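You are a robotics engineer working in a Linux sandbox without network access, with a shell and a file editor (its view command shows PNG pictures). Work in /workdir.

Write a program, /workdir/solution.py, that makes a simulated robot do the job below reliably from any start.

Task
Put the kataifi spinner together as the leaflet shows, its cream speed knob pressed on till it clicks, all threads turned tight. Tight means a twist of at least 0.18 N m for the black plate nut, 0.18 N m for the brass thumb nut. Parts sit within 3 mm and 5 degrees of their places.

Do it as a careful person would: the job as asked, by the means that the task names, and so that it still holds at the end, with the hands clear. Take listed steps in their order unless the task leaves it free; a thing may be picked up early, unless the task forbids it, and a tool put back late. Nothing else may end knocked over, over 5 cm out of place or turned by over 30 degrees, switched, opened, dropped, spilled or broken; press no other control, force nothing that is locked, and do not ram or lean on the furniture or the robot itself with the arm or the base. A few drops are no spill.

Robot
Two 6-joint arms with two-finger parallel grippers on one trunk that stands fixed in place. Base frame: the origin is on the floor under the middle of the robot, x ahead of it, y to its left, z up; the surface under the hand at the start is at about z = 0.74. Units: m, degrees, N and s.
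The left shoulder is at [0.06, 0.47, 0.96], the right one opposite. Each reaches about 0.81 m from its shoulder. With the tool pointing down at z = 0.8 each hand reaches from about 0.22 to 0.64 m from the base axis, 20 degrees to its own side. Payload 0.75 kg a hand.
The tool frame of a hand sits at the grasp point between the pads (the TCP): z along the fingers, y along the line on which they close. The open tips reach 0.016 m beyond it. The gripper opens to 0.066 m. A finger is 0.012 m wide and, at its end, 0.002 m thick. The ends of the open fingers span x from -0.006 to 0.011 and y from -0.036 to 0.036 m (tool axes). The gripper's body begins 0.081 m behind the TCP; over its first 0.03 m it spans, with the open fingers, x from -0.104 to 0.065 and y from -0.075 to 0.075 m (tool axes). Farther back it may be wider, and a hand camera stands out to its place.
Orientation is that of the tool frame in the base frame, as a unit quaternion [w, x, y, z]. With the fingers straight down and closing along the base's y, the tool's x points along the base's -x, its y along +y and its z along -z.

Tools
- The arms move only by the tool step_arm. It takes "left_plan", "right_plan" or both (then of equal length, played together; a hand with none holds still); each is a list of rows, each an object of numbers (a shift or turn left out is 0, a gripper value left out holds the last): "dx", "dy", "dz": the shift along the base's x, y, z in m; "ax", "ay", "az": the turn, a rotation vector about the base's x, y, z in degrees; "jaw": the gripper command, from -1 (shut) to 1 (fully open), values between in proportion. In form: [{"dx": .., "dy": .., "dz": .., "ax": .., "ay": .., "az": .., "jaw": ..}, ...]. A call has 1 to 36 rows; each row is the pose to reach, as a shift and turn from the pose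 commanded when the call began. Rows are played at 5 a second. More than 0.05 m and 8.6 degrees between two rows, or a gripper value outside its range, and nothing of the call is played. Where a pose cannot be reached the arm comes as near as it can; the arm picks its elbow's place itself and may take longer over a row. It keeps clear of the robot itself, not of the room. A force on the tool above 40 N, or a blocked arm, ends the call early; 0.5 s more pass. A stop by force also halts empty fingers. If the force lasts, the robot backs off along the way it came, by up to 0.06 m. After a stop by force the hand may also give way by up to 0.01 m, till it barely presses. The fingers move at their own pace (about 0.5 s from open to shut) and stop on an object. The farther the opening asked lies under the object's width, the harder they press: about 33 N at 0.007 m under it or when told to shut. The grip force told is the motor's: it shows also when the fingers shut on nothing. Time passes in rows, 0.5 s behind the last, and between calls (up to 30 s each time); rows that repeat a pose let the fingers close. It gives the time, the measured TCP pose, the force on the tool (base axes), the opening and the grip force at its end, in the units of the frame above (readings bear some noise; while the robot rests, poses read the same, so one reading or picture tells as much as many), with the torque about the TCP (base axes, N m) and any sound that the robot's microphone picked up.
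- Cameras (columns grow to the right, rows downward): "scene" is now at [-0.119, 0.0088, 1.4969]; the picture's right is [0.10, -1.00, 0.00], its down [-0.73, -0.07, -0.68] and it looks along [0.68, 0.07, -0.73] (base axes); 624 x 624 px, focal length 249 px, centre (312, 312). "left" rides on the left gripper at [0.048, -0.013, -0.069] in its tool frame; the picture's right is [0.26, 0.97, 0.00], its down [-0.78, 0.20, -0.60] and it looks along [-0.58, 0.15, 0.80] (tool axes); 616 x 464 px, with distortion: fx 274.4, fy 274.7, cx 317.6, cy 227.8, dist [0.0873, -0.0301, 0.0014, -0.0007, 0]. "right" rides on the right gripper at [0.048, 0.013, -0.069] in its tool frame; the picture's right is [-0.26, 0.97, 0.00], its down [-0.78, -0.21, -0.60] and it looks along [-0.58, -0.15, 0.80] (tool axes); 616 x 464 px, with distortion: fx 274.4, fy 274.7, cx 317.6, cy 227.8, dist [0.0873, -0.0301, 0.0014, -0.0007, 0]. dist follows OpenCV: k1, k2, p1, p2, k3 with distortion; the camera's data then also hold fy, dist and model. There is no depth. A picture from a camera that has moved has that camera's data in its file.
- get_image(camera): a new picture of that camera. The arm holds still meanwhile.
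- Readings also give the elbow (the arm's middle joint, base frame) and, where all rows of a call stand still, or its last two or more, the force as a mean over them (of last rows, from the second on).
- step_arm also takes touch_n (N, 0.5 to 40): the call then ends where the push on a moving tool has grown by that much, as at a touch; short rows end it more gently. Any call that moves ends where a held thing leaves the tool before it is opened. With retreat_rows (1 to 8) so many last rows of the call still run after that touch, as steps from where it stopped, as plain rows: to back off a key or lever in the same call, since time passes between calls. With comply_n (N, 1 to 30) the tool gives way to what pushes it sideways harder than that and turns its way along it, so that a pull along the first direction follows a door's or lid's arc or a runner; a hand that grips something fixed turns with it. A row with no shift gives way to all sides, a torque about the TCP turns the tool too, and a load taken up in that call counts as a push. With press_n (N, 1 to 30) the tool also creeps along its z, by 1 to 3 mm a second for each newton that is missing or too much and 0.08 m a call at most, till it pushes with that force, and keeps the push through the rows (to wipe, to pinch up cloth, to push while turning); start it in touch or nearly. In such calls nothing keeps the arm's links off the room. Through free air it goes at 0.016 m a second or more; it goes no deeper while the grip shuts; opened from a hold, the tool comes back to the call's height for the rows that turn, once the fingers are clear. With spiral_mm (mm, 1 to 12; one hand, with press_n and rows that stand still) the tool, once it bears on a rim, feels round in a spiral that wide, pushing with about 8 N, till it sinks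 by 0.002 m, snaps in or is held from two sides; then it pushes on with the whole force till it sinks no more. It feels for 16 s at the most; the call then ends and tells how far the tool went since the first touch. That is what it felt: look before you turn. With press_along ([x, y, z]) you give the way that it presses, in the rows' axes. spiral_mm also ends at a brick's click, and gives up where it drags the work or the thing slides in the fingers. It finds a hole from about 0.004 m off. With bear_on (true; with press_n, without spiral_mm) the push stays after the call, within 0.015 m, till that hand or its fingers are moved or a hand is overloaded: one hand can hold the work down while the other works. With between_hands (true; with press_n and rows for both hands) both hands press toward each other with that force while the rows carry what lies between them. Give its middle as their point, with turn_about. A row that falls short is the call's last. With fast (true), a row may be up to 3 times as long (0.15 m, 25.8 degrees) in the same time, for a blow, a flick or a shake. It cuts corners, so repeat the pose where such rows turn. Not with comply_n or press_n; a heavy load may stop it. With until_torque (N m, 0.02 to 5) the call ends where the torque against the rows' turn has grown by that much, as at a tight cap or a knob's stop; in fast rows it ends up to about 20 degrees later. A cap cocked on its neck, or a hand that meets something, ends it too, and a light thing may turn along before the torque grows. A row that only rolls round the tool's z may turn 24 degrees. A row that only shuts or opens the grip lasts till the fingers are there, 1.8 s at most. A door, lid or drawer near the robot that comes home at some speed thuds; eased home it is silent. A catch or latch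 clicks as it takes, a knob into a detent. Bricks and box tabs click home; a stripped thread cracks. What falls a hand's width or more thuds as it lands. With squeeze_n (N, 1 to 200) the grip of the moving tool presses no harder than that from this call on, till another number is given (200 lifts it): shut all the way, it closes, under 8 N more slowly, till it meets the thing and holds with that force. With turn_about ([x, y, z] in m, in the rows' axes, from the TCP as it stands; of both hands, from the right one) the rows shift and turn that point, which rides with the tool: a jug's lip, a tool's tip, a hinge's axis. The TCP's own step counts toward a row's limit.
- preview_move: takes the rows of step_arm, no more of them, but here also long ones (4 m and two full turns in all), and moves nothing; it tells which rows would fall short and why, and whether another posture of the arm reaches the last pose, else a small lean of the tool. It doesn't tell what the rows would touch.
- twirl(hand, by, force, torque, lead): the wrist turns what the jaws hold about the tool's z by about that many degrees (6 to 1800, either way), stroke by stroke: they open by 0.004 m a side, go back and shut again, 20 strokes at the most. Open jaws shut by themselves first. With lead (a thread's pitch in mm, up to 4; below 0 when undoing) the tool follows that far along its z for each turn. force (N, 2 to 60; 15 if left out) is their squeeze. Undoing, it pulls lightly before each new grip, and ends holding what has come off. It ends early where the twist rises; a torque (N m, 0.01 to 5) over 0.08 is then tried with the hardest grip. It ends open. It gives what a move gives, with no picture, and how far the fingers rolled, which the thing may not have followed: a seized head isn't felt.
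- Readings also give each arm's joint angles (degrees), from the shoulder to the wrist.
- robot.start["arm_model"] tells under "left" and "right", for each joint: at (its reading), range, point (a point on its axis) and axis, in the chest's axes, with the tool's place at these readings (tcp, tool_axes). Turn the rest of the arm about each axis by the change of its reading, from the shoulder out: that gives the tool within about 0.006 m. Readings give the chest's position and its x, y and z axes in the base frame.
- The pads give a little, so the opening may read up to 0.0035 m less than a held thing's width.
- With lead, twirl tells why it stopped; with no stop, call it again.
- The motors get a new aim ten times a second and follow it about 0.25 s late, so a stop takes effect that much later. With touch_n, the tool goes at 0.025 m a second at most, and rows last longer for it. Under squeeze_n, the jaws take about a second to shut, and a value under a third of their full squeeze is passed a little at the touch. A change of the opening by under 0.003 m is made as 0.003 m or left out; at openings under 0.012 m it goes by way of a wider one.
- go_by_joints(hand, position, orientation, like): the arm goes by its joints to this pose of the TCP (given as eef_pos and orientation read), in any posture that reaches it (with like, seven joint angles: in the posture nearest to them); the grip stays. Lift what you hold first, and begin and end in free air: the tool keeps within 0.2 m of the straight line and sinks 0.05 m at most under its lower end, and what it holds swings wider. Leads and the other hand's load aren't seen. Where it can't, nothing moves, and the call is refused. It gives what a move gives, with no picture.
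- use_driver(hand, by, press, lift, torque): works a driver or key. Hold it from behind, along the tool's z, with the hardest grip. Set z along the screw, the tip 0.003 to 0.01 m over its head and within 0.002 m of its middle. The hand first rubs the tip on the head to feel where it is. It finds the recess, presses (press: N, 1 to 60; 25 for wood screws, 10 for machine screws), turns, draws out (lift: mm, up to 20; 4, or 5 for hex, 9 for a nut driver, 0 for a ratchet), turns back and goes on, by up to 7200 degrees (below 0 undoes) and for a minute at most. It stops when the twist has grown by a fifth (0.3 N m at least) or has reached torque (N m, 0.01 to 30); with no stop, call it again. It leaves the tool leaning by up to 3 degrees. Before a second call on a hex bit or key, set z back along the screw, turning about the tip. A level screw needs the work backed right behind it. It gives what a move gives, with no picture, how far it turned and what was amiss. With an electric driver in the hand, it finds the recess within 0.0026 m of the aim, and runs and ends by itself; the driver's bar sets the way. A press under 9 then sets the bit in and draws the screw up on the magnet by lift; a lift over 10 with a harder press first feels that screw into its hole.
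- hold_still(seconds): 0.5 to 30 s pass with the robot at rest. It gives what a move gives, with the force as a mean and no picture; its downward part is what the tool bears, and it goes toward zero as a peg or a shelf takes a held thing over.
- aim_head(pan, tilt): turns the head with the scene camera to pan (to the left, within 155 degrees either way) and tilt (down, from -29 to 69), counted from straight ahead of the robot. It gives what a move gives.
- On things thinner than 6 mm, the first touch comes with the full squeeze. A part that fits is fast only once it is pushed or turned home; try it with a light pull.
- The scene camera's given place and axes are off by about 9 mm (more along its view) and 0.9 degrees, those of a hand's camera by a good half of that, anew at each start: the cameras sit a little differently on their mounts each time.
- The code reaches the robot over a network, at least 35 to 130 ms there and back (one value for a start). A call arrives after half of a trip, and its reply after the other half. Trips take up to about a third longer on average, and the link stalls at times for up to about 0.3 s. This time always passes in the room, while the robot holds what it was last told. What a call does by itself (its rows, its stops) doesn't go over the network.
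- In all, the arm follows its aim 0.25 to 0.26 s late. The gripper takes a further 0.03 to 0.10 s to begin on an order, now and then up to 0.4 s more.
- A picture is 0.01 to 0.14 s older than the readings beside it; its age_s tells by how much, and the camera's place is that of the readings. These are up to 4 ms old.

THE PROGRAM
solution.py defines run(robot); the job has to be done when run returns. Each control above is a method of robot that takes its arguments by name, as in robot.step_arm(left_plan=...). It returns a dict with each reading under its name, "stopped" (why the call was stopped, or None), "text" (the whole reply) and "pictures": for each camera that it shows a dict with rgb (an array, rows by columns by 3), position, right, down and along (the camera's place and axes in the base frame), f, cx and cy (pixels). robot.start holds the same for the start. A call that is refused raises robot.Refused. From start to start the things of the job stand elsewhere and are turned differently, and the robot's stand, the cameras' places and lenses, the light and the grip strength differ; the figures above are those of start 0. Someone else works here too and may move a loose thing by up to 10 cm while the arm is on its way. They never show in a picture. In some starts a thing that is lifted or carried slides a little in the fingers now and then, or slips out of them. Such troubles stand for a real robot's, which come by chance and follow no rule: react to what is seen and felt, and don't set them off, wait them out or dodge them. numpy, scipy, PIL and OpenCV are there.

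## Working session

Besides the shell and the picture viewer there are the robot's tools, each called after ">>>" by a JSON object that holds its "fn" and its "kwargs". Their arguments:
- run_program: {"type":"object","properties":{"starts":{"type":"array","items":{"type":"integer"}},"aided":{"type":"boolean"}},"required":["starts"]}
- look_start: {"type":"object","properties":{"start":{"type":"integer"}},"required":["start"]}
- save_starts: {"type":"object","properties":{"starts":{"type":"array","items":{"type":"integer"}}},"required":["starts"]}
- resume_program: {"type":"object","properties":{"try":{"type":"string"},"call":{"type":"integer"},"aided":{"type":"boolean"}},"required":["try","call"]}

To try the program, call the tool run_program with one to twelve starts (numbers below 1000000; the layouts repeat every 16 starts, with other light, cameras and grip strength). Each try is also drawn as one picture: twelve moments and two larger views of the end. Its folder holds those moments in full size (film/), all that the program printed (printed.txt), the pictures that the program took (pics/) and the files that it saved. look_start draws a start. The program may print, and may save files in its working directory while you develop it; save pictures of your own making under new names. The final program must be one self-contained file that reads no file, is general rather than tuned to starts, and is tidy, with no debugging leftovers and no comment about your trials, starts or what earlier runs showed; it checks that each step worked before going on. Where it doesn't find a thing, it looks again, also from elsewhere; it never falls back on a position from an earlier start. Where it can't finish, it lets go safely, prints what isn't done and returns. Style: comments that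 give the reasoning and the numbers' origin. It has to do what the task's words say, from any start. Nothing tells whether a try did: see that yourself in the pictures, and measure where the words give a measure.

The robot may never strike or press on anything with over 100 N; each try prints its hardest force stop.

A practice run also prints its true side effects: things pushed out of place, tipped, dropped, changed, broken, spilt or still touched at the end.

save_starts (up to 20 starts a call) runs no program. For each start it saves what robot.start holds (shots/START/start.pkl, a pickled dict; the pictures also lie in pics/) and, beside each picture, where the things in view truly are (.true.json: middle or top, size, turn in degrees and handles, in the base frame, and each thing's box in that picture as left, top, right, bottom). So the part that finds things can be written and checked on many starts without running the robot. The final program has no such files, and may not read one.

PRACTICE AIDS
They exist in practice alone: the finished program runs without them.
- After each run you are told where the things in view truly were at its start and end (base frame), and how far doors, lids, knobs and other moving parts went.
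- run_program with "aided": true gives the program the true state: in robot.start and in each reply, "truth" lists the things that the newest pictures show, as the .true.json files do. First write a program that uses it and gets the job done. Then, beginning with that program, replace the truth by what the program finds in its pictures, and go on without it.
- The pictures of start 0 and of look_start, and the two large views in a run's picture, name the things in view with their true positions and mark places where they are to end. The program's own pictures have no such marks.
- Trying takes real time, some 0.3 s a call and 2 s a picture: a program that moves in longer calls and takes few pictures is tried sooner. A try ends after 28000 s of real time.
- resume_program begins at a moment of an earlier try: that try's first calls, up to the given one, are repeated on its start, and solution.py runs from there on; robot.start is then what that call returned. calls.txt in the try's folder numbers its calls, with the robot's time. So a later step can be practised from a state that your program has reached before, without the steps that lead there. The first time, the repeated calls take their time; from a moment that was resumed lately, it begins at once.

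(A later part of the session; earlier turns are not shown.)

```bash
cd /workdir; cat src/c_shapes.py src/d_vision.py
```

```text
# ----------------------------------------------------------------------------
# Shapes. All sizes here are in mm and were measured in the cameras' pictures.
# A part's frame has its origin under its middle, z up and x along its length.
# ----------------------------------------------------------------------------

TABLE = 0.74


def hull(points):
    """A convex solid, as the normals and offsets of its faces."""
    faces = np.unique(ConvexHull(points).equations.round(9), axis=0)
    return faces[:, :-1], -faces[:, -1]


def placed(solids, T):
    return [(N @ T[:3, :3].T, d + N @ T[:3, :3].T @ T[:3, 3]) for N, d in solids]


def crosses(eye, points, solids, shrink=0.0):
    """Which of the sight lines from eye to the points pass through a solid."""
    hit = np.zeros(len(points), bool)
    for N, d in solids:
        a, b = N @ eye - d + shrink, points @ N.T - d + shrink
        with np.errstate(all="ignore"):
            t = a / (a - b)
        enter = np.where((a > 0) & (b < a), t, 0).max(1)
        leave = np.where((b > 0) & (b > a), t, 1).min(1)
        hit |= (enter < leave) & ~((a > 0) & (b > 0)).any(1)
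    return hit


class Shape:
    """A thing's edges, to be found in pictures, and the convex solids that it fills.

    An edge point has a tangent, the normals of the two faces that meet there, the
    radius by which it is rounded, and the colour of what lies inside it.
    """

    def __init__(self, colour=""):
        self.colour = colour
        self.edges, self.colours = np.zeros((0, 13)), np.zeros(0, str)
        self.solids, self.skin = [], np.zeros((0, 3))

    def edge(self, points, tangent, a, b, radius=0, colour=None):
        one = np.ones((len(points), 1))
        rows = np.c_[points * MM, one * tangent, one * a, one * b, one[:, 0] * radius * MM]
        self.edges = np.r_[self.edges, rows]
        self.colours = np.r_[self.colours, [self.colour if colour is None else colour] * len(points)]
        return self

    def line(self, p, q, a, b, radius=0, colour=None, n=None):
        p, q = np.array(p, float), np.array(q, float)
        n = n or int(np.clip(np.sqrt(norm(q - p) * 2), 2, 26))
        share = (np.arange(n) + 0.5) / n
        radius = np.interp(share, [0, 1], np.broadcast_to(radius, 2))
        return self.edge(p + share[:, None] * (q - p), unit(q - p), a, b, radius, colour)

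    def block(self, low, high, radius=0):
        """The solid of a box, without edges."""
        low, high = np.array(low) * MM, np.array(high) * MM
        N = np.r_[np.eye(3), -np.eye(3)]
        if radius:
            N = np.r_[N, [unit(np.roll([a * u, b * (3 - u), 0], k))
                          for k in range(3) for a in (-1, 1) for b in (-1, 1) for u in (1, 2)]]
        half = (high - low) / 2 - radius * MM
        self.solids.append((N, N @ (low + high) / 2 + np.abs(N) @ half + radius * MM))
        axes = [np.linspace(a, b, 2 + int((b - a) / 0.016)) for a, b in zip(low, high)]
        grid = np.stack(np.meshgrid(*axes), -1).reshape(-1, 3)
        self.skin = np.r_[self.skin, grid[((grid == low) | (grid == high)).any(1)]]
        return self

    def box(self, low, high, radius=0, foot=False):
        """A box with its edges. Those at its foot lie in shadow and are mostly left out."""
        middle, half = np.add(low, high) / 2, np.subtract(high, low) / 2 - radius
        for k in range(3):
            along = np.eye(3)[k] * max(half[k] - 1, 0.5)
            for a in (np.eye(3)[k - 1], -np.eye(3)[k - 1]):
                for b in (np.eye(3)[k - 2], -np.eye(3)[k - 2]):
                    if foot or a[2] + b[2] >= 0:
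                        centre = middle + (a + b) * half
                        self.line(centre - along, centre + along, a, b, radius)
        return self.block(low, high, radius)

    def rim(self, radius, z, at=(0, 0), up=1, rounding=0, colour=None):
        u = circle(int(np.clip(6 * np.sqrt(radius), 12, 60)))
        points = u * (radius - rounding) + [*at, z - up * rounding]
        return self.edge(points, np.cross(Z, u), up * Z, u, rounding, colour)

    def flank(self, radius, z0, z1, at=(0, 0), colour=None):
        """The outline of a cylinder, or of a cone if radius is a pair."""
        for a, b in ((X, Y), (Y, -X), (-X, -Y), (-Y, X)):
            self.line([*at, z0], [*at, z1], a, b, radius, colour)
        return self

    def drum(self, radius, z0, z1, at=(0, 0)):
        """The solid of a cylinder, without edges."""
        u = circle(16)
        self.solids.append((np.r_[u, [Z, -Z]], np.r_[u @ [*at, 0] + 0.985 * radius, z1, -z0] * MM))
        u = circle(int(np.clip(radius / 2, 6, 40)))
        for z in np.linspace(z0, z1, 2 + int((z1 - z0) / 16)):
            self.skin = np.r_[self.skin, (u * radius + [*at, z]) * MM]
        return self

    def hole(self, radius, z, at=(0, 0), colour="hole"):
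        u = circle(12)
        return self.edge(u * radius + [*at, z], np.cross(Z, u), Z, Z - 0.01 * u, 0, colour)

    def square_hole(self, side, z, colour="hole"):
        for u in (X, Y, -X, -Y):
            middle, v = z * Z + u * side / 2, np.cross(Z, u) * side * 0.38
            self.line(middle - v, middle + v, Z, Z - 0.01 * u, 0, colour, n=6)
        return self

    @property
    def middle(self):
        return (self.skin.min(0) + self.skin.max(0)) / 2

    def outline(self, eye):
        """Seen from eye: each edge's point, tangent, outward side, whether it shows at
        all, and whether it is a border of the thing rather than a crease in it."""
        P, T, A, B = (self.edges[:, k:k + 3] for k in (0, 3, 6, 9))
        radius, view = self.edges[:, 12:], eye - P
        facing_a, facing_b = (A * view).sum(1), (B * view).sum(1)
        across = view - T * (view * T).sum(1, keepdims=True)
        out = np.cross(T, unit(across))
        is_hole = (A * B).sum(1, keepdims=True) > 0.9
        out *= np.sign((out * np.where(is_hole, B - A, A + B)).sum(1, keepdims=True) + 1e-12)
        sine = np.minimum(radius / (norm(across)[:, None] + 1e-9), 0.99)
        points = P + radius * (out * np.sqrt(1 - sine**2) + unit(across) * sine)
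        border = facing_a * facing_b < 0
        crease = (radius[:, 0] == 0) & (facing_a > 0) & (facing_b > 0)
        return points, T, out, border | crease, border


def circle(n):
    t = (np.arange(n) + 0.5) * 2 * np.pi / n
    return np.c_[np.cos(t), np.sin(t), 0 * t]


BASE_TOP, POST_TOP, SPINDLE_TOP = 50, 151, 97.6
POSTS = (-140, 140)
SHAFT, SHAFT_TOP = (125, -72), 66
NOZZLE_HOLES = (-86, -61, -36, 36, 61, 86)
RACK_HOLES, RACK_TOP = (-90, -54, -18, 18, 54, 90), 38
NOZZLE_NECK = 34.2


def base_box():
    return Shape("teal").box([-159.5, -104.65, 0], [159.5, 104.65, BASE_TOP], 6)


def base_shape():
    s = base_box()
    for x in POSTS:
        s.flank(3.8, POST_TOP - 45, POST_TOP - 3, (x, 0), "").drum(4, BASE_TOP, POST_TOP, (x, 0))
        s.rim(3.8, POST_TOP, (x, 0), rounding=1.2, colour="")
    s.flank(3.8, 87, SPINDLE_TOP - 2, colour="").rim(3.8, SPINDLE_TOP, rounding=1.2, colour="")
    return s.block([-5, -5, BASE_TOP], [5, 5, 85.4]).drum(4, 85, SPINDLE_TOP)


def rack_shape():
    s = Shape("rack").box([-115, -24, 0], [115, 24, RACK_TOP])
    for x in RACK_HOLES:
        s.hole(4.1, RACK_TOP, (x, 0))
    return s


def round_shape(colour, radius, height, top=0, foot=0):
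    """A cylinder whose upper and lower rims are rounded by top and foot."""
    s = Shape(colour).rim(radius, height, rounding=top).rim(radius, 0, up=-1, rounding=foot)
    return s.flank(radius, foot, height - top).drum(radius, 0, height)


def plate_shape():
    s = round_shape("copper", 105, 6).square_hole(10.8, 22)
    return s.rim(16.3, 22, rounding=2, colour="").flank(16.3, 8, 20, colour="").drum(16.3, 6, 22)


def sleeve_shape():
    return Shape().rim(11, 62, colour="steel").hole(4.45, 62).flank(10.9, 5, 62).drum(11, 0, 62)


def nozzle_shape():
    s = Shape("brass").rim(7.1, 48, rounding=3.5).rim(7.1, 34.2, up=-1).flank(7.1, 34.2, 44.5)
    s.flank(3.75, 12, 33).flank((1.15, 3.75), 0, 12).rim(1.2, 0, up=-1, rounding=0.7)
    return s.drum(7, 34, 48).drum(3.7, 9, 34).drum(2, 0, 9)


def bar_shape():
    s = Shape("steel").box([-155, -20, 0], [155, 20, 10])
    for x in POSTS + NOZZLE_HOLES:
        s.hole(4.4 if x in POSTS else 4.0, 10, (x, 0))
    return s


def hopper_shape():
    s = Shape("white").block([-155, -26, 0], [155, 26, 14])
    for k in (-1, 1):
        s.block([-100, 24 * k - 2, 14], [100, 24 * k + 2, 56]).block([98 * k - 2, -26, 14], [98 * k + 2, 26, 56])
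        s.line([-99, 26 * k, 56], [99, 26 * k, 56], Z, k * Y).line([100 * k, -25, 56], [100 * k, 25, 56], Z, k * X)
        s.line([-94, 22 * k, 56], [94, 22 * k, 56], Z, -k * Y).line([96 * k, -20, 56], [96 * k, 20, 56], Z, -k * X)
        s.hole(4.4, 14, (140 * k, 0)).line([155 * k, -25, 14], [155 * k, 25, 14], Z, k * X)
        for y in (-26, 26):
            s.line([102 * k, y, 14], [154 * k, y, 14], Z, np.sign(y) * Y)
    for x in NOZZLE_HOLES:
        s.hole(8.8, 14, (x, 0))
    return s


def lid_shape():
    s = Shape("teal").box([-100, -26, 6.3], [100, 26, 10]).block([-95, -21, 0], [95, 21, 6])
    s.colour = ""
    return s.box([-21, -7, 10], [21, 7, 28], 2)


BASE_BOX = base_box()
SHAPES = {
    "base": base_shape(),
    "rack": rack_shape(),
    "hub": round_shape("black", 22, 14).square_hole(10.8, 14, ""),
    "plate": plate_shape(),
    "plate nut": round_shape("black", 14.8, 17.7, 4.3, 2),
    "sleeve": sleeve_shape(),
    "bar": bar_shape(),
    "nozzle": nozzle_shape(),
    "hopper": hopper_shape(),
    "thumb nut": round_shape("brass", 13.3, 23.2, 3.8, 2.1),
    "lid": lid_shape(),
    "knob": round_shape("cream", 15.7, 20, 4.3, 2.2),
}


def finger_corners(opening, side):
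    """The corners of a finger's blade and of its knuckle, in the tool's frame."""
    blade = [[x, y, 16] for x in (-2.1, 7.7) for y in (0, 2.5)]
    blade += [[x, y, -45] for x, inner in ((-24, 5.5), (20.5, 9)) for y in (inner, 29)]
    profile = ((17, 12, -33), (29, 15, -50), (35, 15, -64), (35, 15, -80), (-35, 6, -80), (-24, 6, -45))
    knuckle = [[x, y, z] for x, inner, z in profile for y in (inner, 34)]
    return [(np.array(c) * MM + opening / 2 * Y) * [1, side, 1] for c in (blade, knuckle)]


def finger_solids(opening):
    return [hull(c) for side in (-1, 1) for c in finger_corners(opening, side)]


# ----------------------------------------------------------------------------
# Pictures. A pose is found by fitting a shape's edges to the edges in a picture.
# ----------------------------------------------------------------------------


def drawn_mount(hand):
    """The hand camera in the tool's frame, as the robot's description gives it."""
    s = SIDE[hand]
    axes = [[0.256 * s, -0.7757, -0.5769], [0.9667, 0.2054 * s, 0.1528 * s], [0, -0.5967, 0.8024]]
    return pose([0.0478, -0.0126 * s, -0.069], Rotation.from_matrix(axes).as_matrix())


def chroma(rgb):
    """Red and blue against green, and the brightness, as logarithms: shade changes only the last."""
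    log = np.log(rgb + 6.0)
    return log[..., 0] - log[..., 1], log[..., 2] - log[..., 1], log[..., 1]


WOOD = np.array([0.28, -0.41, 4.75])  # the table's chroma under a middling light


def ramp(x, zero, one):
    return np.clip((x - zero) / (one - zero), 0, 1)


class View:
    """One picture, with its camera's true pose as far as that is known."""

    def __init__(self, picture):
        self.image = cv2.GaussianBlur(np.asarray(picture["rgb"], np.float32), (0, 0), 0.6)
        self.K = np.array([[picture["f"], 0, picture["cx"]],
                           [0, picture.get("fy", picture["f"]), picture["cy"]], [0, 0, 1]])
        self.dist = np.array(picture.get("dist", [0] * 5), float)
        axes = np.c_[picture["right"], picture["down"], picture["along"]]
        self.camera = pose(picture["position"], Rotation.from_matrix(axes).as_matrix())
        self.blocked = np.zeros(self.image.shape[:2], np.uint8)
        self.wood = WOOD

    def pixels(self, U):
        """Where points, given in the camera's axes, lie in the picture."""
        depth = np.maximum(U[..., 2], 1e-4)
        x, y = U[..., 0] / depth, U[..., 1] / depth
        r = np.minimum(x * x + y * y, 2.6)  # the lens's polynomial folds over beyond the corners
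        k1, k2, p1, p2 = self.dist[:4]
        scale = 1 + k1 * r + k2 * r * r
        u = x * scale + 2 * p1 * x * y + p2 * (r + 2 * x * x)
        v = y * scale + p1 * (r + 2 * y * y) + 2 * p2 * x * y
        return np.stack([u, v], -1) * np.diag(self.K)[:2] + self.K[:2, 2]

    def rays(self, pixels):
        """The pixels' directions in the camera's axes, with a depth of one."""
        pixels = np.array(pixels, float).reshape(-1, 1, 2)
        xy = cv2.undistortPointsIter(pixels, self.K, self.dist, None, None, (3, 12, 1e-9))[:, 0]
        return np.c_[xy, np.ones(len(xy))]

    def grid(self, step):
        height, width = self.blocked.shape
        return np.stack(np.meshgrid(np.arange(0, width, step), np.arange(0, height, step)), -1) + (step - 1) / 2

    def sample(self, image, pixels, how=cv2.INTER_LINEAR, outside=0):
        at = (pixels[None] if pixels.ndim == 2 else pixels).astype(np.float32)
        values = cv2.remap(image, at[..., 0], at[..., 1], how, borderValue=outside)
        return values[0] if pixels.ndim == 2 else values

    def free(self, pixels):
        return self.sample(self.blocked, pixels, cv2.INTER_NEAREST, 1) == 0

    def block(self, solids):
        """Marks what these solids, given in the camera's axes, hide."""
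        grid = self.grid(4)
        hidden = crosses(np.zeros(3), self.rays(grid), solids).reshape(grid.shape[:2]).astype(np.uint8)
        hidden = cv2.resize(hidden, self.blocked.shape[::-1], interpolation=cv2.INTER_NEAREST)
        self.blocked = cv2.dilate(hidden, np.ones((5, 5), np.uint8))

    def likeness(self, colour, rgb):
        """From 0 to 1: how well these pixels fit one of the job's colours."""
        if colour == "finger":
            return sigmoid((85 - rgb.max(-1)) / 8)
        # All is reckoned against the table's wood, which takes out the camera's colour cast.
        red, blue, light = (c - w for c, w in zip(chroma(rgb), self.wood))
        teal = ramp(-red, 0.33, 0.52)
        grey = (1 - teal) * ramp(blue - red, 0.08, 0.33)
        return {
            "": lambda: np.ones(red.shape),
            "wood": lambda: ramp(np.hypot(red, 0.7 * blue), 0.2, 0.12) * ramp(light, -1.1, -0.7),
            "teal": lambda: teal,
            "black": lambda: np.maximum(grey * ramp(-light, 0.0, 0.35), ramp(-light, 0.9, 1.2)),
            "grey": lambda: grey,
            "steel": lambda: grey * ramp(light, -0.7, -0.35),
            "white": lambda: grey * ramp(light, -0.5, 0.0),
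            "cream": lambda: (1 - teal) * ramp(blue - red + light, 0.25, 0.6) * ramp(blue - red, 0.05, 0.18),
            "copper": lambda: ramp(red, 0.18, 0.3) * ramp(blue, -0.5, -0.3),
            "rack": lambda: ramp(red + blue, 0.08, 0.18) * ramp(blue, -0.1, -0.02) * ramp(red, 0, 0.08),
            "brass": lambda: ramp(-blue - 0.3 * np.maximum(red, 0), 0.12, 0.35),
        }[colour]()

    def judge(self, colour, border, inside, outside):
        """How well a step from inside to outside fits an edge of this colour."""
        if colour == "hole":
            return outside.sum(-1) < inside.sum(-1)
        if colour == "":
            return np.ones(inside.shape[:2])
        within, beyond = self.likeness(colour, inside), self.likeness(colour, outside)
        if colour == "finger":
            return within * (outside.sum(-1) > 1.25 * inside.sum(-1)) * sigmoid((outside.max(-1) - 55) / 8)
        if colour == "white":
            return within * (inside.sum(-1) > outside.sum(-1))
        if colour in ("cream", "steel"):  # their upright faces are as dull as the wood
            return np.maximum(within, 0.3) * (1 - 0.7 * border * beyond)
        return within * (1 - border * beyond)

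    def find_edges(self, shape, T, reach, hiding=()):
        """Searches reach pixels across each edge of shape, whose pose in the camera is T.

        Returns the edge points that should show, and for each the image line that
        was found (as a plane through the camera) and its weight, 0 if there is none.
        """
        points, tangents, outward, shows, border = shape.outline(inv(T)[:3, 3])
        U = apply(T, points)
        i = np.flatnonzero(shows & (U[:, 2] > 0.015) & (norm(U[:, :2]) < 1.5 * U[:, 2]))
        # A rounded edge lies deeper within the thing's own solids, whose edges are sharp.
        depth = 0.8 * MM + 0.3 * np.minimum(shape.edges[i, 12:], 4.5 * MM)
        i = i[~crosses(np.zeros(3), U[i], placed(shape.solids, T), depth) & ~crosses(np.zeros(3), U[i], hiding, 0.8 * MM)]
        i = i[self.free(self.pixels(U[i]))] if len(i) else i
        if not len(i):
            return i, np.zeros((0, 3)), np.zeros(0)
        U, at = U[i], self.pixels(U[i])
        along = unit(self.pixels(U + 1e-4 * tangents[i] @ T[:3, :3].T) - at)
        across = along[:, ::-1] * [-1, 1]
        across *= np.sign(((self.pixels(U + 1e-4 * outward[i] @ T[:3, :3].T) - at) * across).sum(1) + 1e-15)[:, None]
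        steps = np.arange(-reach - 3, reach + 3.1, 0.5)
        track = at[:, None] + steps[:, None] * across[:, None]
        profile = sum(self.sample(self.image, track + k * along[:, None]) for k in (-1, 0, 1)) / 3
        inner = (track > 2).all(-1) & (track < np.array(self.blocked.shape[::-1]) - 3).all(-1)
        clear = self.free(track) & inner
        steps, slope = steps[6:-6], norm(profile[:, 7:-5] - profile[:, 5:-7])
        score = slope * (1 - 0.5 * (steps / reach) ** 2) * (clear[:, 1:-11] & clear[:, 11:-1])
        for colour in set(shape.colours[i]):
            k = shape.colours[i] == colour
            score[k] *= self.judge(colour, border[i][k, None], profile[k, 1:-11], profile[k, 11:-1])
        score[:, 1:-1] *= (slope[:, 1:-1] >= slope[:, 2:]) & (slope[:, 1:-1] > slope[:, :-2])
        rows, best = np.arange(len(i)), score[:, 1:-1].argmax(1) + 1
        a, b, c = (slope[rows, best + k] for k in (-1, 0, 1))
        shift = steps[best] + np.clip(0.25 * (a - c) / np.minimum(a - 2 * b + c, -1e-6), -0.25, 0.25)
        found = at + shift[:, None] * across
        planes = np.cross(self.rays(found), self.rays(found + along))
        strength = score[rows, best]
        # A step of 2.5 grey levels is above the grain; one of 15 is as sure as any.
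        return i, planes / norm(planes[:, :2])[:, None], (strength > 2.5) * np.minimum(strength / 15, 1)


def wood_in(views):
    """The chroma of the table's top, which fills most of what these views show of its plane."""
    samples = []
    for view in views:
        pixels = view.grid(8).reshape(-1, 2)
        rays = view.rays(pixels) @ view.camera[:3, :3].T
        x = view.camera[0, 3] + rays[:, 0] * (TABLE - view.camera[2, 3]) / np.minimum(rays[:, 2], -1e-3)
        pixels = pixels[view.free(pixels) & (x > 0.26) & (x < 0.68)]
        samples.append(np.stack(chroma(view.sample(view.image, pixels)), -1))
    samples = np.concatenate(samples)
    return np.median(samples[(samples[:, 0] > -0.05) & (samples[:, 1] < -0.12)], 0)


class Fit:
    """A pose fitted to pictures. Each sighting is the shape, a view, its camera's pose in
    the frame in which the pose is wanted, and the solids in that frame that may hide it.

    spread is the covariance of the first guess, in the shape's own axes. Afterwards
    share tells how many of the total edge points in sight were found where they should be.
    """

    def __init__(self, guess, spread, sightings, reaches):
        self.pose, prior = guess, np.linalg.inv(spread)
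        for reach in reaches:
            found = [view.find_edges(shape, inv(camera) @ self.pose, reach, placed(hiding, inv(camera)))
                     for shape, view, camera, hiding in sightings]
            width = max(0.45, reach / 4)
            for _ in range(4):
                miss, J, weight = map(np.concatenate, zip(*(
                    self.misses(shape, view, inv(camera) @ self.pose, *edges)
                    for (shape, view, camera, _), edges in zip(sightings, found))))
                robust = weight / (1 + (miss / width) ** 2) ** 2 / width**2
                self.information = J.T @ (robust[:, None] * J)
                slope = J.T @ (robust * miss) + prior @ change(inv(guess) @ self.pose)
                self.pose = self.pose @ nudge(-np.linalg.solve(self.information + prior, slope))
        self.count = int(((np.abs(miss) < 1) & (weight > 0)).sum())
        self.total, self.share = len(miss), self.count / max(len(miss), 1)

    @staticmethod
    def misses(shape, view, T, index, planes, weight):
        """How many pixels each edge point lies off its line, and how that changes with the pose."""
        points = shape.outline(inv(T)[:3, 3])[0][index]
        U = apply(T, points)
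        miss = (U * planes).sum(1) / U[:, 2]
        slope = (planes - miss[:, None] * Z) / U[:, 2:] @ T[:3, :3]
        return view.K[0, 0] * miss, view.K[0, 0] * np.c_[slope, np.cross(points, slope)], weight


def spread_of(shift, rotation):
    """A covariance from standard deviations in mm and degrees, one or three of each."""
    return np.diag(np.r_[np.broadcast_to(shift, 3) * MM, np.radians(np.broadcast_to(rotation, 3))] ** 2)


def carry_over(T):
    """Turns a small change, given in the axes of T, into the axes in which T is given."""
    R = T[:3, :3]
    return np.block([[R, np.cross(T[:3, 3], R.T).T], [np.zeros((3, 3)), R]])


def cover_teal(view, guess, spread, rng):
    """The base's pose in the camera at which its box covers most teal and least else."""
    # About 20 samples along the base, out to half a metre from where it should be.
    step = int(np.clip(view.K[0, 0] * 0.016 / norm(guess[:3, 3]), 3, 14))
    pixels = view.grid(step).reshape(-1, 2)
    pixels = pixels[norm(pixels - view.pixels(guess[:3, 3])) < 31 * step]
    pixels = pixels[view.free(pixels)]
    gain = view.likeness("teal", view.sample(view.image, pixels)) - 0.5
    rays = view.rays(pixels).astype(np.float32)
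    corners = np.array([[-158, -103, 0], [158, 103, BASE_TOP - 1]]) * MM

    def covered(x):
        T = inv(guess @ nudge(x))
        low, high = ((corners - T[:3, 3]).astype(np.float32)[:, None] / (rays @ T[:3, :3].T.astype(np.float32) + 1e-9))
        return gain[np.maximum(np.minimum(low, high).max(1), 0) < np.maximum(low, high).min(1)].sum()

    mean, prior = np.zeros(6), np.linalg.inv(spread)
    scatter = spread
    for _ in range(6):
        trials = np.r_[[mean], rng.multivariate_normal(mean, scatter, 160)]
        scores = [covered(x) - 0.3 * x @ prior @ x for x in trials]
        best = trials[np.argsort(scores)[-16:]]
        mean, scatter = best[-4:].mean(0), np.cov(best.T) + 0.15 * scatter
    return guess @ nudge(mean)
```

```bash
cd /workdir; cat src/e_calib.py src/f_parts.py
```

```text
# ----------------------------------------------------------------------------
# Calibration. The hands lie degrees off their readings, and the holes leave
# 0.4 mm of play. So each camera first finds its place from the fingers in its
# picture, and each arm its joints' errors from views of the spinner's base.
# ----------------------------------------------------------------------------


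def finger_edges(opening):
    """The three sharp edges of each finger that its camera sees against the table."""
    s = Shape("finger")
    for side in (-1, 1):
        def at(x, y, z):
            return [x, side * (y + opening / MM / 2), z]

        s.line(at(-3.4, 0.36, 12.3), at(-23.87, 6.0, -45), -X, -side * Y, n=22)
        s.line(at(0.2, 0, 16), at(4.8, 0, 16), Z, -side * Y, n=5)
        s.line(at(8.24, 3.61, 13.2), at(17.13, 21.83, -30), unit(np.array([0, side, 0.42])), unit(np.array([1, 0, 0.2])), n=22)
    return s


class Eye:
    """A hand's camera."""

    def __init__(self, arm):
        self.arm = arm
        self.mount = drawn_mount(arm.hand)
        self.wood = WOOD

    def look(self, picture=None):
        arm = self.arm
        view = View(picture or arm.link.call("get_image", camera=arm.hand)["pictures"][arm.hand])
        view.eye, view.read, view.opening = self, arm.read_joints(), arm.opening
        self.locate(view)
        view.block([(N, d + MM) for N, d in placed(finger_solids(view.opening), inv(self.mount))])
        return view

    def locate(self, view):
        view.tool = self.arm.forward(view.read + self.arm.offsets)
        view.camera, view.wood = view.tool @ self.mount, self.wood

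    def find_mount(self, views):
        """Fits the camera's place to the fingers; views of two openings tell their distance."""
        drawn = drawn_mount(self.arm.hand)
        # The description's "half of 9 mm and 0.9 degrees, more along the view".
        spread = carry_over(drawn) @ spread_of([3.5, 3.5, 7], 0.35) @ carry_over(drawn).T
        guess, reaches = inv(drawn), (40, 30, 20, 12, 8, 5, 3, 2)
        masks = [view.blocked for view in views]
        for view in views:
            view.blocked = np.zeros_like(view.blocked)
        fit = Fit(guess, spread, [(finger_edges(v.opening), v, np.eye(4), ()) for v in views], reaches)
        for view, mask in zip(views, masks):
            view.blocked = mask
        if fit.share > 0.4:
            self.mount = inv(fit.pose)
            # The fingers' measured edges are good to about 0.2 mm themselves.
            in_tool = np.linalg.inv(fit.information + np.linalg.inv(spread)) + spread_of(0.2, 0.05)
            self.mount_found = self.mount
            self.mount_spread = carry_over(fit.pose) @ in_tool @ carry_over(fit.pose).T
        return fit.share > 0.4


class Calibration:
    """A least squares fit of both arms' errors to views of things that lie flat on the table.

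    An arm has 18 unknowns: its joints' offsets, its root's pose and its camera's mount.
    A thing has three: its place and its turn.
    """

    def __init__(self, eyes):
        self.eyes, self.things, self.sightings = eyes, [], []
        joints = np.diag([1.5, 1.5, 1.5, 4, 4, 4]) ** 2  # degrees: "mostly 2 to 6" at the hand
        self.spread = block_diag(*(block for eye in eyes for block in (joints, spread_of(3, 0.4), eye.mount_spread)))
        self.prior, self.x = np.linalg.inv(self.spread), np.zeros(36)

    def add_thing(self, thing):
        spread = np.diag([0.02, 0.02, np.radians(3)]) ** 2
        self.prior, self.spread = block_diag(self.prior, np.linalg.inv(spread)), block_diag(self.spread, spread)
        self.x = np.r_[self.x, 0, 0, 0]
        self.things.append((thing, thing.pose))

    def predict(self, view, number):
        """A thing's pose in the camera, its change with the unknowns, and the view's own scatter."""
        arm, k, thing = view.eye.arm, 18 * self.eyes.index(view.eye), self.things[number][0]
        points, axes, tool = chain(arm.hand, view.read + arm.offsets)
        T, root = inv(arm.root @ tool @ view.eye.mount) @ thing.pose, inv(thing.pose) @ arm.root
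        J, carry = np.zeros((6, len(self.x))), carry_over(inv(T))
        J[:, k:k + 6] = -carry_over(root) @ np.radians(np.c_[np.cross(points, axes), axes].T)
        J[:, k + 6:k + 12] = -carry_over(root @ pose(shoulder(arm.hand)))
        J[:, k + 12:k + 18] = -carry
        J[[0, 1, 5], 36 + 3 * number + np.arange(3)] = 1
        return T, J, carry @ spread_of(0.25, 0.04) @ carry.T

    def add_base_view(self, view, rng):
        """Takes in the base's box, which is thing 0; its thin posts could still be mistaken."""
        guess, J, own = self.predict(view, 0)
        spread = J @ self.spread @ J.T + 16 * own
        if np.trace(spread[:3, :3]) > (4 * MM) ** 2:
            guess = cover_teal(view, guess, spread, rng)
        fit = Fit(guess, 4 * spread, [(BASE_BOX, view, np.eye(4), ())], (16, 10, 6, 3, 2))
        if fit.share < 0.5 or fit.count < 25:
            return False
        self.sightings.append((view, 0, BASE_BOX, view.find_edges(BASE_BOX, fit.pose, 2)))
        for width in (100, 30, 10, 3, 1, 1):
            self.solve(width)
        return True

    def refine(self, views, reaches, shapes=None):
        """Searches all things' edges anew in all views, ever nearer to where they should be."""
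        for reach in reaches:
            self.sightings = []
            for view in views:
                view.eye.locate(view)
                hiding = [placed(thing.solids, inv(view.camera)) for thing, _ in self.things]
                for number, (thing, _) in enumerate(self.things):
                    shape, T = shapes[number] if shapes else thing.shape, inv(view.camera) @ thing.pose
                    if norm(T[:3, 3]) < 0.55:
                        edges = view.find_edges(shape, T, reach, sum(hiding[:number] + hiding[number + 1:], []))
                        if (edges[2] > 0).sum() > max(10, 0.4 * len(edges[2])):
                            self.sightings.append((view, number, shape, edges))
            for _ in range(3):
                self.solve(max(0.45, reach / 4))
        for view in views:
            view.eye.locate(view)

    def solve(self, width):
        """One step of the fit; edges more than width pixels off count ever less."""
        H, slope = self.prior.copy(), self.prior @ self.x
        for view, number, shape, edges in self.sightings:
            T, J, own = self.predict(view, number)
            miss, K, weight = Fit.misses(shape, view, T, *edges)
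            robust = weight / (1 + (miss / width) ** 2) ** 2  # for edges good to a pixel
            information = K.T @ (robust[:, None] * K)
            through = J.T @ np.linalg.inv(np.eye(6) + information @ own)
            H, slope = H + through @ information @ J, slope + through @ K.T @ (robust * miss)
        self.spread = np.linalg.inv(H)
        self.x = self.x - self.spread @ slope
        for eye, x in zip(self.eyes, self.x[:36].reshape(2, 3, 6)):
            origin = pose(shoulder(eye.arm.hand))
            eye.arm.offsets, eye.arm.root = x[0].copy(), origin @ nudge(x[1]) @ inv(origin)
            eye.mount = eye.mount_found @ nudge(x[2])
        for (thing, guess), x in zip(self.things, self.x[36:].reshape(-1, 3)):
            thing.pose = guess @ flat(x[0], x[1], 0, np.degrees(x[2]))


# ----------------------------------------------------------------------------
# Finding the parts. Pictures are laid over one another as a plan of the table,
# in which a part's colour and outline suggest places; its edges then confirm them.
# ----------------------------------------------------------------------------

CELL = 2.5 * MM
LYING_NOZZLE = pose([-0.024, 0, 0.0022], turn(82 * Y))  # it rests on its tip and its head's rim
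LYING_SLEEVE = pose([-0.031, 0, 0.011], turn(90 * Y))

# For each kind: the colour and the height (mm) of what shows from above, its pose at
# rest, and the turns (degrees) at which that looks different.
RESTS = {
    "rack": [("rack", 38, np.eye(4), range(0, 180, 3))],
    "plate": [("copper", 6, np.eye(4), [0])],
    "bar": [("steel", 10, np.eye(4), range(0, 180, 3))],
    "hopper": [("grey", 18, np.eye(4), range(0, 180, 3))],
    "lid": [("teal", 10, np.eye(4), range(0, 180, 4))],
    "hub": [("black", 12, np.eye(4), [0])],
    "plate nut": [("black", 13, np.eye(4), [0])],
    "knob": [("cream", 18, np.eye(4), [0])],
    "sleeve": [("steel", 62, np.eye(4), [0]), ("steel", 18, LYING_SLEEVE, range(0, 180, 10))],
    "thumb nut": [("brass", 14, np.eye(4), [0])],
    "nozzle": [("brass", 6, LYING_NOZZLE, range(0, 360, 12))],
}
COUNTS = {"sleeve": 2, "thumb nut": 2, "nozzle": 6}


class Part:
    def __init__(self, kind, T):
        self.kind, self.shape, self.pose = kind, SHAPES[kind], T
        self.berth = None  # where it was put
        self.fast = False  # whether it is seen home, and tight if it has to be
        self.home = None  # where it has to go back to

    @property
    def fitted(self):
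        return self.berth is not None and self.berth.seat is not None

    @property
    def middle(self):
        return apply(self.pose, self.shape.middle)

    @property
    def top(self):
        return apply(self.pose, self.shape.skin[:, 2].max() * Z)

    @property
    def solids(self):
        return placed(self.shape.solids, self.pose)


def resting_spread(part, shift, rotation):
    """A part's covariance from deviations along and about the room's axes."""
    carry = carry_over(inv(part.pose) @ pose(part.middle))
    return carry @ spread_of(shift, rotation) @ carry.T


def levelled(T, rest):
    """The pose rest, shifted and turned on its level surface so as to come nearest to T."""
    return pose([*T[:2, 3], rest[2, 3]], turn(yaw_of(T @ inv(rest)) * Z) @ rest[:3, :3])


def sharpness(view, points, camera=None):
    """How well a view, or one like it from this camera, shows the points from above."""
    camera = view.camera if camera is None else camera
    U = apply(inv(camera), points)
    steepness = np.maximum(camera[2, 3] - points[..., 2], 0) / norm(U)
    return steepness**4 / norm(U) ** 2 * view.free(view.pixels(U)) * (norm(U[..., :2]) < 1.5 * U[..., 2])


def plan_view(views, colour, xs, ys, z):
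    """How like this colour each cell at height z is, and whether any view shows it."""
    cells = np.stack(np.meshgrid(xs, ys, [z], indexing="ij"), -1)[:, :, 0]
    total, weights = np.zeros((2, len(xs), len(ys)), np.float32)
    for view in views:
        weight, pixels = sharpness(view, cells), view.pixels(apply(inv(view.camera), cells))
        total += weight * view.likeness(colour, view.sample(view.image, pixels))
        weights += weight
    return total / (weights + 1e-6), (weights > 0.2).astype(np.float32)


def colour_at(views, colour, point, half):
    """How like this colour a level square around point is."""
    xs, ys = (c + np.linspace(-half, half, 7) for c in point[:2])
    return plan_view(views, colour, xs, ys, point[2])[0].mean()


def square_turn(part, view):
    """The turn of a part's square hole: the direction that most of the edges there share."""
    u = np.stack(np.meshgrid(*[np.linspace(-9, 9, 61) * MM] * 2, [0]), -1)[:, :, 0]
    patch = view.sample(view.image, view.pixels(apply(inv(view.camera), u + part.top))).sum(-1)
    slope = np.gradient(patch, axis=1) + 1j * np.gradient(patch, axis=0)
    return np.degrees(np.angle((slope**4 / (np.abs(slope) ** 2 + 1e-6))[norm(u) < 9 * MM].sum())) / 4


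def suggestions(kind, views, low, high, floor):
    """Where a part of this kind may rest on a surface at height floor, with a score each."""
    xs, ys = (np.arange(a, b, CELL) for a, b in zip(low, high))
    found = []
    for colour, level, rest, yaws in RESTS[kind]:
        likeness, seen = plan_view(views, colour, xs, ys, floor + level * MM)
        n = int(norm(apply(rest, SHAPES[kind].skin)[:, :2]).max() / CELL) + 5
        below = np.stack(np.meshgrid(*[np.arange(-n, n + 1) * CELL] * 2, [-0.01], indexing="ij"), -1)
        outline = crosses(50 * Z, below.reshape(-1, 3), placed(SHAPES[kind].solids, rest))
        outline = outline.reshape(2 * n + 1, -1).astype(np.float32)
        best, best_yaw = np.zeros((2, *seen.shape))
        # What is out of sight counts for a third, so that a part can be half hidden.
        likeness = likeness * seen + 0.33 * (1 - seen)
        for yaw in yaws:
            inside = cv2.warpAffine(outline, cv2.getRotationMatrix2D((n, n), yaw, 1), outline.shape)
            around = cv2.dilate(inside, cv2.getStructuringElement(cv2.MORPH_ELLIPSE, (7, 7))) - inside
            score = cv2.filter2D(likeness, -1, inside / inside.sum() - around / around.sum())
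            best_yaw, best = np.where(score > best, yaw, best_yaw), np.maximum(score, best)
        cells = np.stack(np.meshgrid(xs, ys, indexing="ij"), -1)
        for _ in range(COUNTS.get(kind, 1) + 8):
            i, j = np.unravel_index(best.argmax(), best.shape)
            if best[i, j] > 0.25:
                found.append((best[i, j], Part(kind, flat(xs[i], ys[j], floor, best_yaw[i, j]) @ rest)))
            along, across = np.moveaxis(np.abs((cells - cells[i, j]) @ turn(best_yaw[i, j] * Z)[:2, :2]), -1, 0)
            best[(along < max(0.8 * n * CELL, 0.02)) & (across < 0.02)] = 0
    return found


def fit_part(part, views, hiding, shift=4, rotation=5, least=0.1):
    """Fits a resting part to the views that show it best; None if none is worth least."""
    def worth(view):
        points = apply(part.pose, part.shape.edges[::3, :3])
        U = apply(inv(view.camera), points + 0.002 * Z)
        shown = view.free(view.pixels(U)) & (U[:, 2] > 0.02) & ~crosses(view.camera[:3, 3], points, hiding, 2 * MM)
        ray = view.camera[:3, 3] - part.middle
        return shown.mean() ** 2 * ray[2] / norm(ray) ** 2

    ranked = sorted(((worth(view), view) for view in views), key=lambda pair: -pair[0])[:3]
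    views = [view for value, view in ranked if value > max(0.35 * ranked[0][0], least)]
    if not views:
        return None
    pixel = norm(views[0].camera[:3, 3] - part.middle) / views[0].K[0, 0]
    reach = np.clip(2 * shift * MM / pixel, 4, 30)
    reaches = np.geomspace(reach, 2, 3 + int(reach / 6)).round()
    spread = resting_spread(part, [shift, shift, 0.8], [0.3, 0.3, rotation])
    return Fit(part.pose, spread, [(part.shape, view, view.camera, hiding) for view in views], reaches)


def overlap(a, b):
    """Whether two parts would have to share their room."""
    return any(((apply(p.pose, np.r_[p.shape.skin, [p.shape.middle]]) @ N.T - d).max(1) < -2 * MM).any()
               for p, q in ((a, b), (b, a)) for N, d in q.solids)


def find_parts(kind, count, views, known, low, high, floor=TABLE):
    """Up to count parts of a kind that the views show, other than the known ones."""
    hiding = [solid for part in known for solid in part.solids]
    scored = []
    for score, part in suggestions(kind, views, low, high, floor):
        if any(overlap(part, other) for other in known):
            continue
        trials = [part]
        if kind == "nozzle":  # its two ends are alike in the coarse plan
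            trials.append(Part(kind, pose(part.middle) @ spin(180 * Z) @ pose(-part.middle) @ part.pose))
        fits = [fit for fit in (fit_part(trial, views, hiding, 8 if kind == "hopper" else 4) for trial in trials) if fit]
        if fits:
            fit = max(fits, key=lambda f: f.share)
            part.pose, part.score = fit.pose, (score, fit.share)
            scored.append((score * fit.share, part))
    found = []
    for score, part in sorted(scored, key=lambda pair: -pair[0]):
        if score > (0.22 if kind == "hopper" else 0.3) and len(found) < count and not any(overlap(part, other) for other in found):
            found.append(part)
    return found
```

```bash
cd /workdir; cat src/g_room.py
```

```text
# ----------------------------------------------------------------------------
# Keeping clear of things: the robot does not do that by itself.
# ----------------------------------------------------------------------------

DOWN = np.diag([-1.0, 1.0, -1.0])  # the tool pointing down, its camera toward the robot


def lean_tool(azimuth, lean):
    """The tool leaning toward azimuth, the pads' line level, the camera on the low side."""
    return turn((azimuth + 180) * Z) @ turn(-lean * Y) @ DOWN


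@functools.lru_cache(64)
def gripper_skin(hand, opening):
    """Points on the fingers and on the rest of the hand, in the tool's frame."""
    fingers = []
    for side in (-1, 1):
        blade, knuckle = finger_corners(opening, side)
        a, b = np.meshgrid(np.linspace(0, 1, 4), np.linspace(0, 1, 12) ** 1.3)
        for k in (0, 1):
            tip = blade[k] + a.reshape(-1, 1) * (blade[k + 2] - blade[k])
            root = blade[k + 4] + a.reshape(-1, 1) * (blade[k + 6] - blade[k + 4])
            fingers.append(tip + b.reshape(-1, 1) * (root - tip))
        fingers.append(knuckle)
    # The rail, the camera, the bracket opposite it and the motor, measured in the other hand's pictures.
    camera = drawn_mount(hand)[:3, 3] / MM
    body = Shape().block([-20, -76, -96], [20, 76, -74]).block(camera + [-22, -13, -21], camera + [17, 13, 1])
    body.block([-112, -22, -135], [-35, 22, -92]).drum(42, -235, -85)
    return np.concatenate(fingers), body.skin


def robot_shape():
    """The robot's deck and the arms' feet, with 10 mm to spare, as the robot wants."""
    s = Shape()
    s.skin = np.array([[x, y, z] for x in (-0.3, 0.186) for y in (-0.8, 0.8) for z in (0.6, 0.845)])
    s.solids.append(hull(s.skin))
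    for hand in SIDE:
        s.drum(105, 830, 1020, shoulder(hand)[:2] / MM)
    return s


def leaflet_shape(half):
    """The room that the leaning leaflet takes behind its foot, half mm to each side."""
    s = Shape()
    s.skin = np.array([[x, y, z] for x, z in ((0, 0), (105, 310), (260, 310), (260, 0)) for y in (-half, half)]) * MM
    s.solids.append(hull(s.skin))
    return s


LEAFLET_HALF = 205
ROBOT, LEAFLET = robot_shape(), leaflet_shape(LEAFLET_HALF + 15)


class Obstacles:
    """The table and some convex solids, each with the box that bounds it."""

    def __init__(self, things):
        self.groups = []
        for shape, T in things:
            skin = apply(T, shape.skin)
            self.groups.append((skin.min(0), skin.max(0), placed(shape.solids, T)))

    @property
    def solids(self):
        return [solid for _, _, solids in self.groups for solid in solids]

    def gaps(self, poses, points, enough=0.03):
        """For each pose, how far the points that it carries stay from the table and from each thing."""
        poses = np.reshape(poses, (-1, 4, 4))
        P = (points @ poses[:, :3, :3].transpose(0, 2, 1) + poses[:, None, :3, 3]).reshape(-1, 3)
        gaps = np.full((len(poses), 1 + len(self.groups)), float(enough))
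        gaps[:, 0] = np.minimum(P[:, 2].reshape(len(poses), -1).min(1) - TABLE, enough)
        least, most = P.min(0) - enough, P.max(0) + enough
        for k, (low, high, solids) in enumerate(self.groups, 1):
            if (low < most).all() and (high > least).all():
                near = np.flatnonzero(((P > low - enough) & (P < high + enough)).all(1))
                for N, d in solids if len(near) else ():
                    np.minimum.at(gaps[:, k], near // len(points), (P[near] @ N.T - d).max(1))
        return gaps

    def clearance(self, poses, points, enough=0.03, table=True):
        return self.gaps(poses, points, enough)[:, 0 if table else 1:].min(1)


def within_limits(q, margin=0):
    return ((q > JOINT_LOW + margin) & (q < JOINT_HIGH - margin)).all(-1)


EFFORT = np.array([1.5, 1.5, 1, 0.6, 0.7, 0.6])  # weighs the joints by how long their moves take


def plan_route(arm, goal, obstacles, points, rng):
    """The shortest clear way to goal through postures above its ends, drawn in or not."""
    start = arm.joints
    ends = np.array([arm.forward(start), arm.forward(goal)])
    at_ends = obstacles.gaps(ends, points)

    def spare(postures):
        # Rows cut corners by a centimetre, so 2 cm are kept, but near the ends only what these have.
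        poses = np.array([arm.forward(q) for q in postures])
        from_ends = norm(poses[:, None, :3, 3] - ends[:, :3, 3])[..., None]
        return (obstacles.gaps(poses, points) - np.minimum((at_ends - 0.002 + 0.25 * from_ends).min(1), 0.02)).min(1)

    @functools.cache
    def leg_spare(i, j):
        n = int(max(np.abs(nodes[i] - nodes[j]) / [1.5, 1.5, 2.5, 5, 5, 7])) + 2
        return spare(np.linspace(nodes[i], nodes[j], n)).min()

    nodes = [q + [0, -rise - 12 * tuck, 16 * tuck, 0, 0, 0]
             for q in (start, goal) for rise in (5, 10, 18, 28, 42) for tuck in (0, 1)]
    nodes += [arm.inverse(pose([-back, aside, up]) @ T) for T in ends for up in (0.03, 0.08, 0.16)
              for back, aside in ((0, 0), (0.05, 0), (0.11, 0), (0.03, 0.04), (0.03, -0.04))]
    between = start + rng.random((30, 6)) * (goal - start) + rng.normal([0, -25, 10, 0, 0, 0], 14, (30, 6))
    nodes = np.r_[nodes, between]
    nodes = nodes[((nodes > JOINT_LOW - [0, 15, 10, 5, 8, 5]) & (nodes < JOINT_HIGH + 3)).all(1)]
    nodes = np.r_[[start, goal], nodes[spare(nodes) > 0]]
    for slack in (0, 0.008):
        lengths = norm((nodes[:, None] - nodes) * EFFORT) + 5
        for _ in range(250):
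            before, way = dijkstra(lengths, indices=1, return_predecessors=True)[1], [0]
            while way[-1] not in (1, -9999):
                way.append(before[way[-1]])
            if way[-1] != 1:
                break
            blocked = next((leg for leg in zip(way, way[1:]) if leg_spare(*sorted(leg)) < -slack), None)
            if blocked is None:
                return nodes[way[1:]]
            lengths[blocked], lengths[blocked[::-1]] = np.inf, np.inf
    raise Trouble("found no clear way")


def vantages(eye, target, distances, tilts):
    """Reachable joints from which target shows in the half of the picture that the fingers leave free."""
    toward = shoulder(eye.arm.hand) - target
    azimuth = np.degrees(np.arctan2(toward[1], toward[0]))
    cameras = np.array([pose(target) @ spin((azimuth + a) * Z) @ spin(tilt * Y) @ pose(distance * Z)
                        for distance in distances for tilt in tilts
                        for a in (range(-150, 181, 30) if tilt else [0])])
    rolls = np.array([spin(roll * Z) @ spin(180 * X) @ spin(-17 * X) for roll in range(0, 360, 20)])
    tools = (cameras[:, None] @ rolls).reshape(-1, 4, 4) @ inv(eye.mount)
    q = eye.arm.inverse(tools)
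    good = within_limits(q, 4)
    return q[good], tools[good]


# ----------------------------------------------------------------------------
# Choosing a grip. The middle of the table is beyond a hand that points straight
# down, so the hand leans, and must be able to lean alike at both ends of a move.
# ----------------------------------------------------------------------------

# For each kind, in mm: its width between the pads, and the height at which their middle
# takes it, so that the tips stay 2 mm or more above whatever it stands on. Then the turn
# (degrees) after which it is the same again; for round parts, the step in which turns are tried.
HOLDS = {
    "hub": (44, 10.5, 90),
    "plate": (32.6, 16.5, 90),
    "plate nut": (29.6, 11, 10),
    "sleeve": (22, 46, 10),
    "bar": (40, 10.5, 180),
    "nozzle": (14, 41, 10),
    "hopper": (52, 45, 180),
    "thumb nut": (26.6, 13.5, 10),
    "lid": (14, 20.5, 180),
    "knob": (31.4, 12.5, 10),
    "rack": (48, 28, 360),
}
LEANS = range(-65, 71, 5)


@functools.lru_cache
def grips(kind):
    """The tool's possible poses in a part's frame, and what each costs."""
    _, height, period = HOLDS[kind]
    leans, best, depth = LEANS, 10, 7
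    if kind == "nozzle":  # taken lying and put upright, so that the lean is shared between both ends
        leans, best, depth = [k * lean for k in (-1, 1) for lean in range(40, 131, 5)], 60, 3.7
    if kind == "sleeve":  # which lies, if it has fallen
        leans = range(-130, 131, 5)
    # The pads' middle lies 2.8 mm beside the TCP, and their tips 16 mm beyond it.
    pads = pose(np.array([-2.8, 0, depth - 16]) * MM)
    azimuths = {90: range(0, 90, 10), 360: (0, 180)}.get(period, [0])
    poses = [pose(height * MM * Z, lean_tool(azimuth, lean)) @ pads for lean in leans for azimuth in azimuths]
    costs = [((abs(lean) - best) / 30) ** 2 + (lean < 0) for lean in leans for _ in azimuths]
    return np.array(poses), np.array(costs)


def strain(q):
    """What a posture costs: near a straight elbow or wrist, small moves come out coarse."""
    cost = 3 * ramp(q[..., 2], 55, 30) ** 2 + 2 * ramp(q[..., 4], 35, 15) ** 2
    cost += 2 * ramp(np.minimum(q - JOINT_LOW, JOINT_HIGH - q)[..., [0, 1, 3, 5]].min(-1), 25, 0) ** 2
    return np.where(within_limits(q), cost, np.inf)


class Berth:
    """A place of a part, with its poses that are all alike there. The part comes straight
    down from rise above it, at entry it meets the peg or the hole that guides it, and it
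    stands proud of its place until it is turned or pressed home."""

    def __init__(self, kind, T, entry, rise=0, seat=None, proud=0):
        self.kind, self.pose, self.entry, self.seat, self.proud = kind, T, entry, seat, proud
        self.rise = rise or entry + 0.016 + (0 if entry else 0.014)
        turns = np.arange(0, 360, HOLDS[kind][2])
        self.costs = np.zeros(len(turns))
        if abs(T[2, 2]) < 0.7:  # beside a wall, a lying part can be taken from a little to one side
            turns = np.add.outer([0, 180], [0, -9, 9, -18, 18]).ravel()
            self.costs = np.tile([0, 0.5, 0.5, 1.5, 1.5], 2)
        self.poses = np.array([T @ spin(a * Z) for a in turns])
        # An upright nozzle is let go of, and taken, with its head a little above its seat.
        least = 4 * MM if kind == "nozzle" and entry else 0
        self.moves = np.array([pose(h * Z) for h in np.linspace(least, self.rise, 2 + int(self.rise / 0.02))])


class Reach:
    """What it costs a hand to be at some berths with each grip. Reach is reckoned at
    once; clearance, which takes longer, only for those that look best."""

    def __init__(self, hand, berths, poses, obstacles, plays, early=0):
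        self.hand, self.obstacles, self.plays, self.early = hand, obstacles, plays, early
        self.berths = [berth for berth in berths for _ in berth.poses]
        self.places = np.concatenate([berth.poses for berth in berths])
        self.tools = self.places[:, None] @ poses
        self.cost = np.concatenate([strain(hand.arm.inverse(
            berth.moves[:, None, None] @ berth.poses[:, None] @ poses)).max(0) + berth.costs[:, None] for berth in berths])
        self.cost[self.tools[..., 2, 2] > 0.01] = np.inf
        self.opening = np.zeros(self.cost.shape)

    def check(self, i, k):
        """Adds the cost of tight room, and finds how far the jaws can open there."""
        berth, best = self.berths[i], (np.inf, FULL_OPENING)
        tools = raised(berth.moves @ self.tools[i, k], self.early)
        for extra, play in enumerate(self.plays):
            opening = min((HOLDS[berth.kind][0] + play) * MM, FULL_OPENING)
            fingers, body = gripper_skin(self.hand.name, opening)
            room = self.obstacles.clearance(tools, body, 0.015).min()
            if room < 4 * MM:
                break
            gap = self.obstacles.clearance(tools, fingers, 0.005, table=False).min()
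            # A fingertip may come to rest on the table, for the arm gives way.
            if gap > 1 * MM and apply(tools[0], fingers)[:, 2].min() > TABLE - 1 * MM:
                best = min(best, (3 * ramp(room, 0.015, 0.004) ** 2 + 2 * ramp(gap, 0.005, 0.001) + extra, opening))
        self.cost[i, k] += best[0]
        self.opening[i, k] = best[1]


def cheapest(reaches, costs, limit=np.inf):
    """The least total cost of one grip at all the reaches, the grip, and the place at each."""
    while True:
        total = costs + sum(reach.cost.min(0) for reach in reaches)
        k = total.argmin()
        if not total[k] < limit:
            return np.inf, None, None
        places = [reach.cost[:, k].argmin() for reach in reaches]
        unchecked = [(reach, i) for reach, i in zip(reaches, places) if not reach.opening[i, k]]
        if not unchecked:
            return total[k], k, places
        unchecked[0][0].check(unchecked[0][1], k)
```

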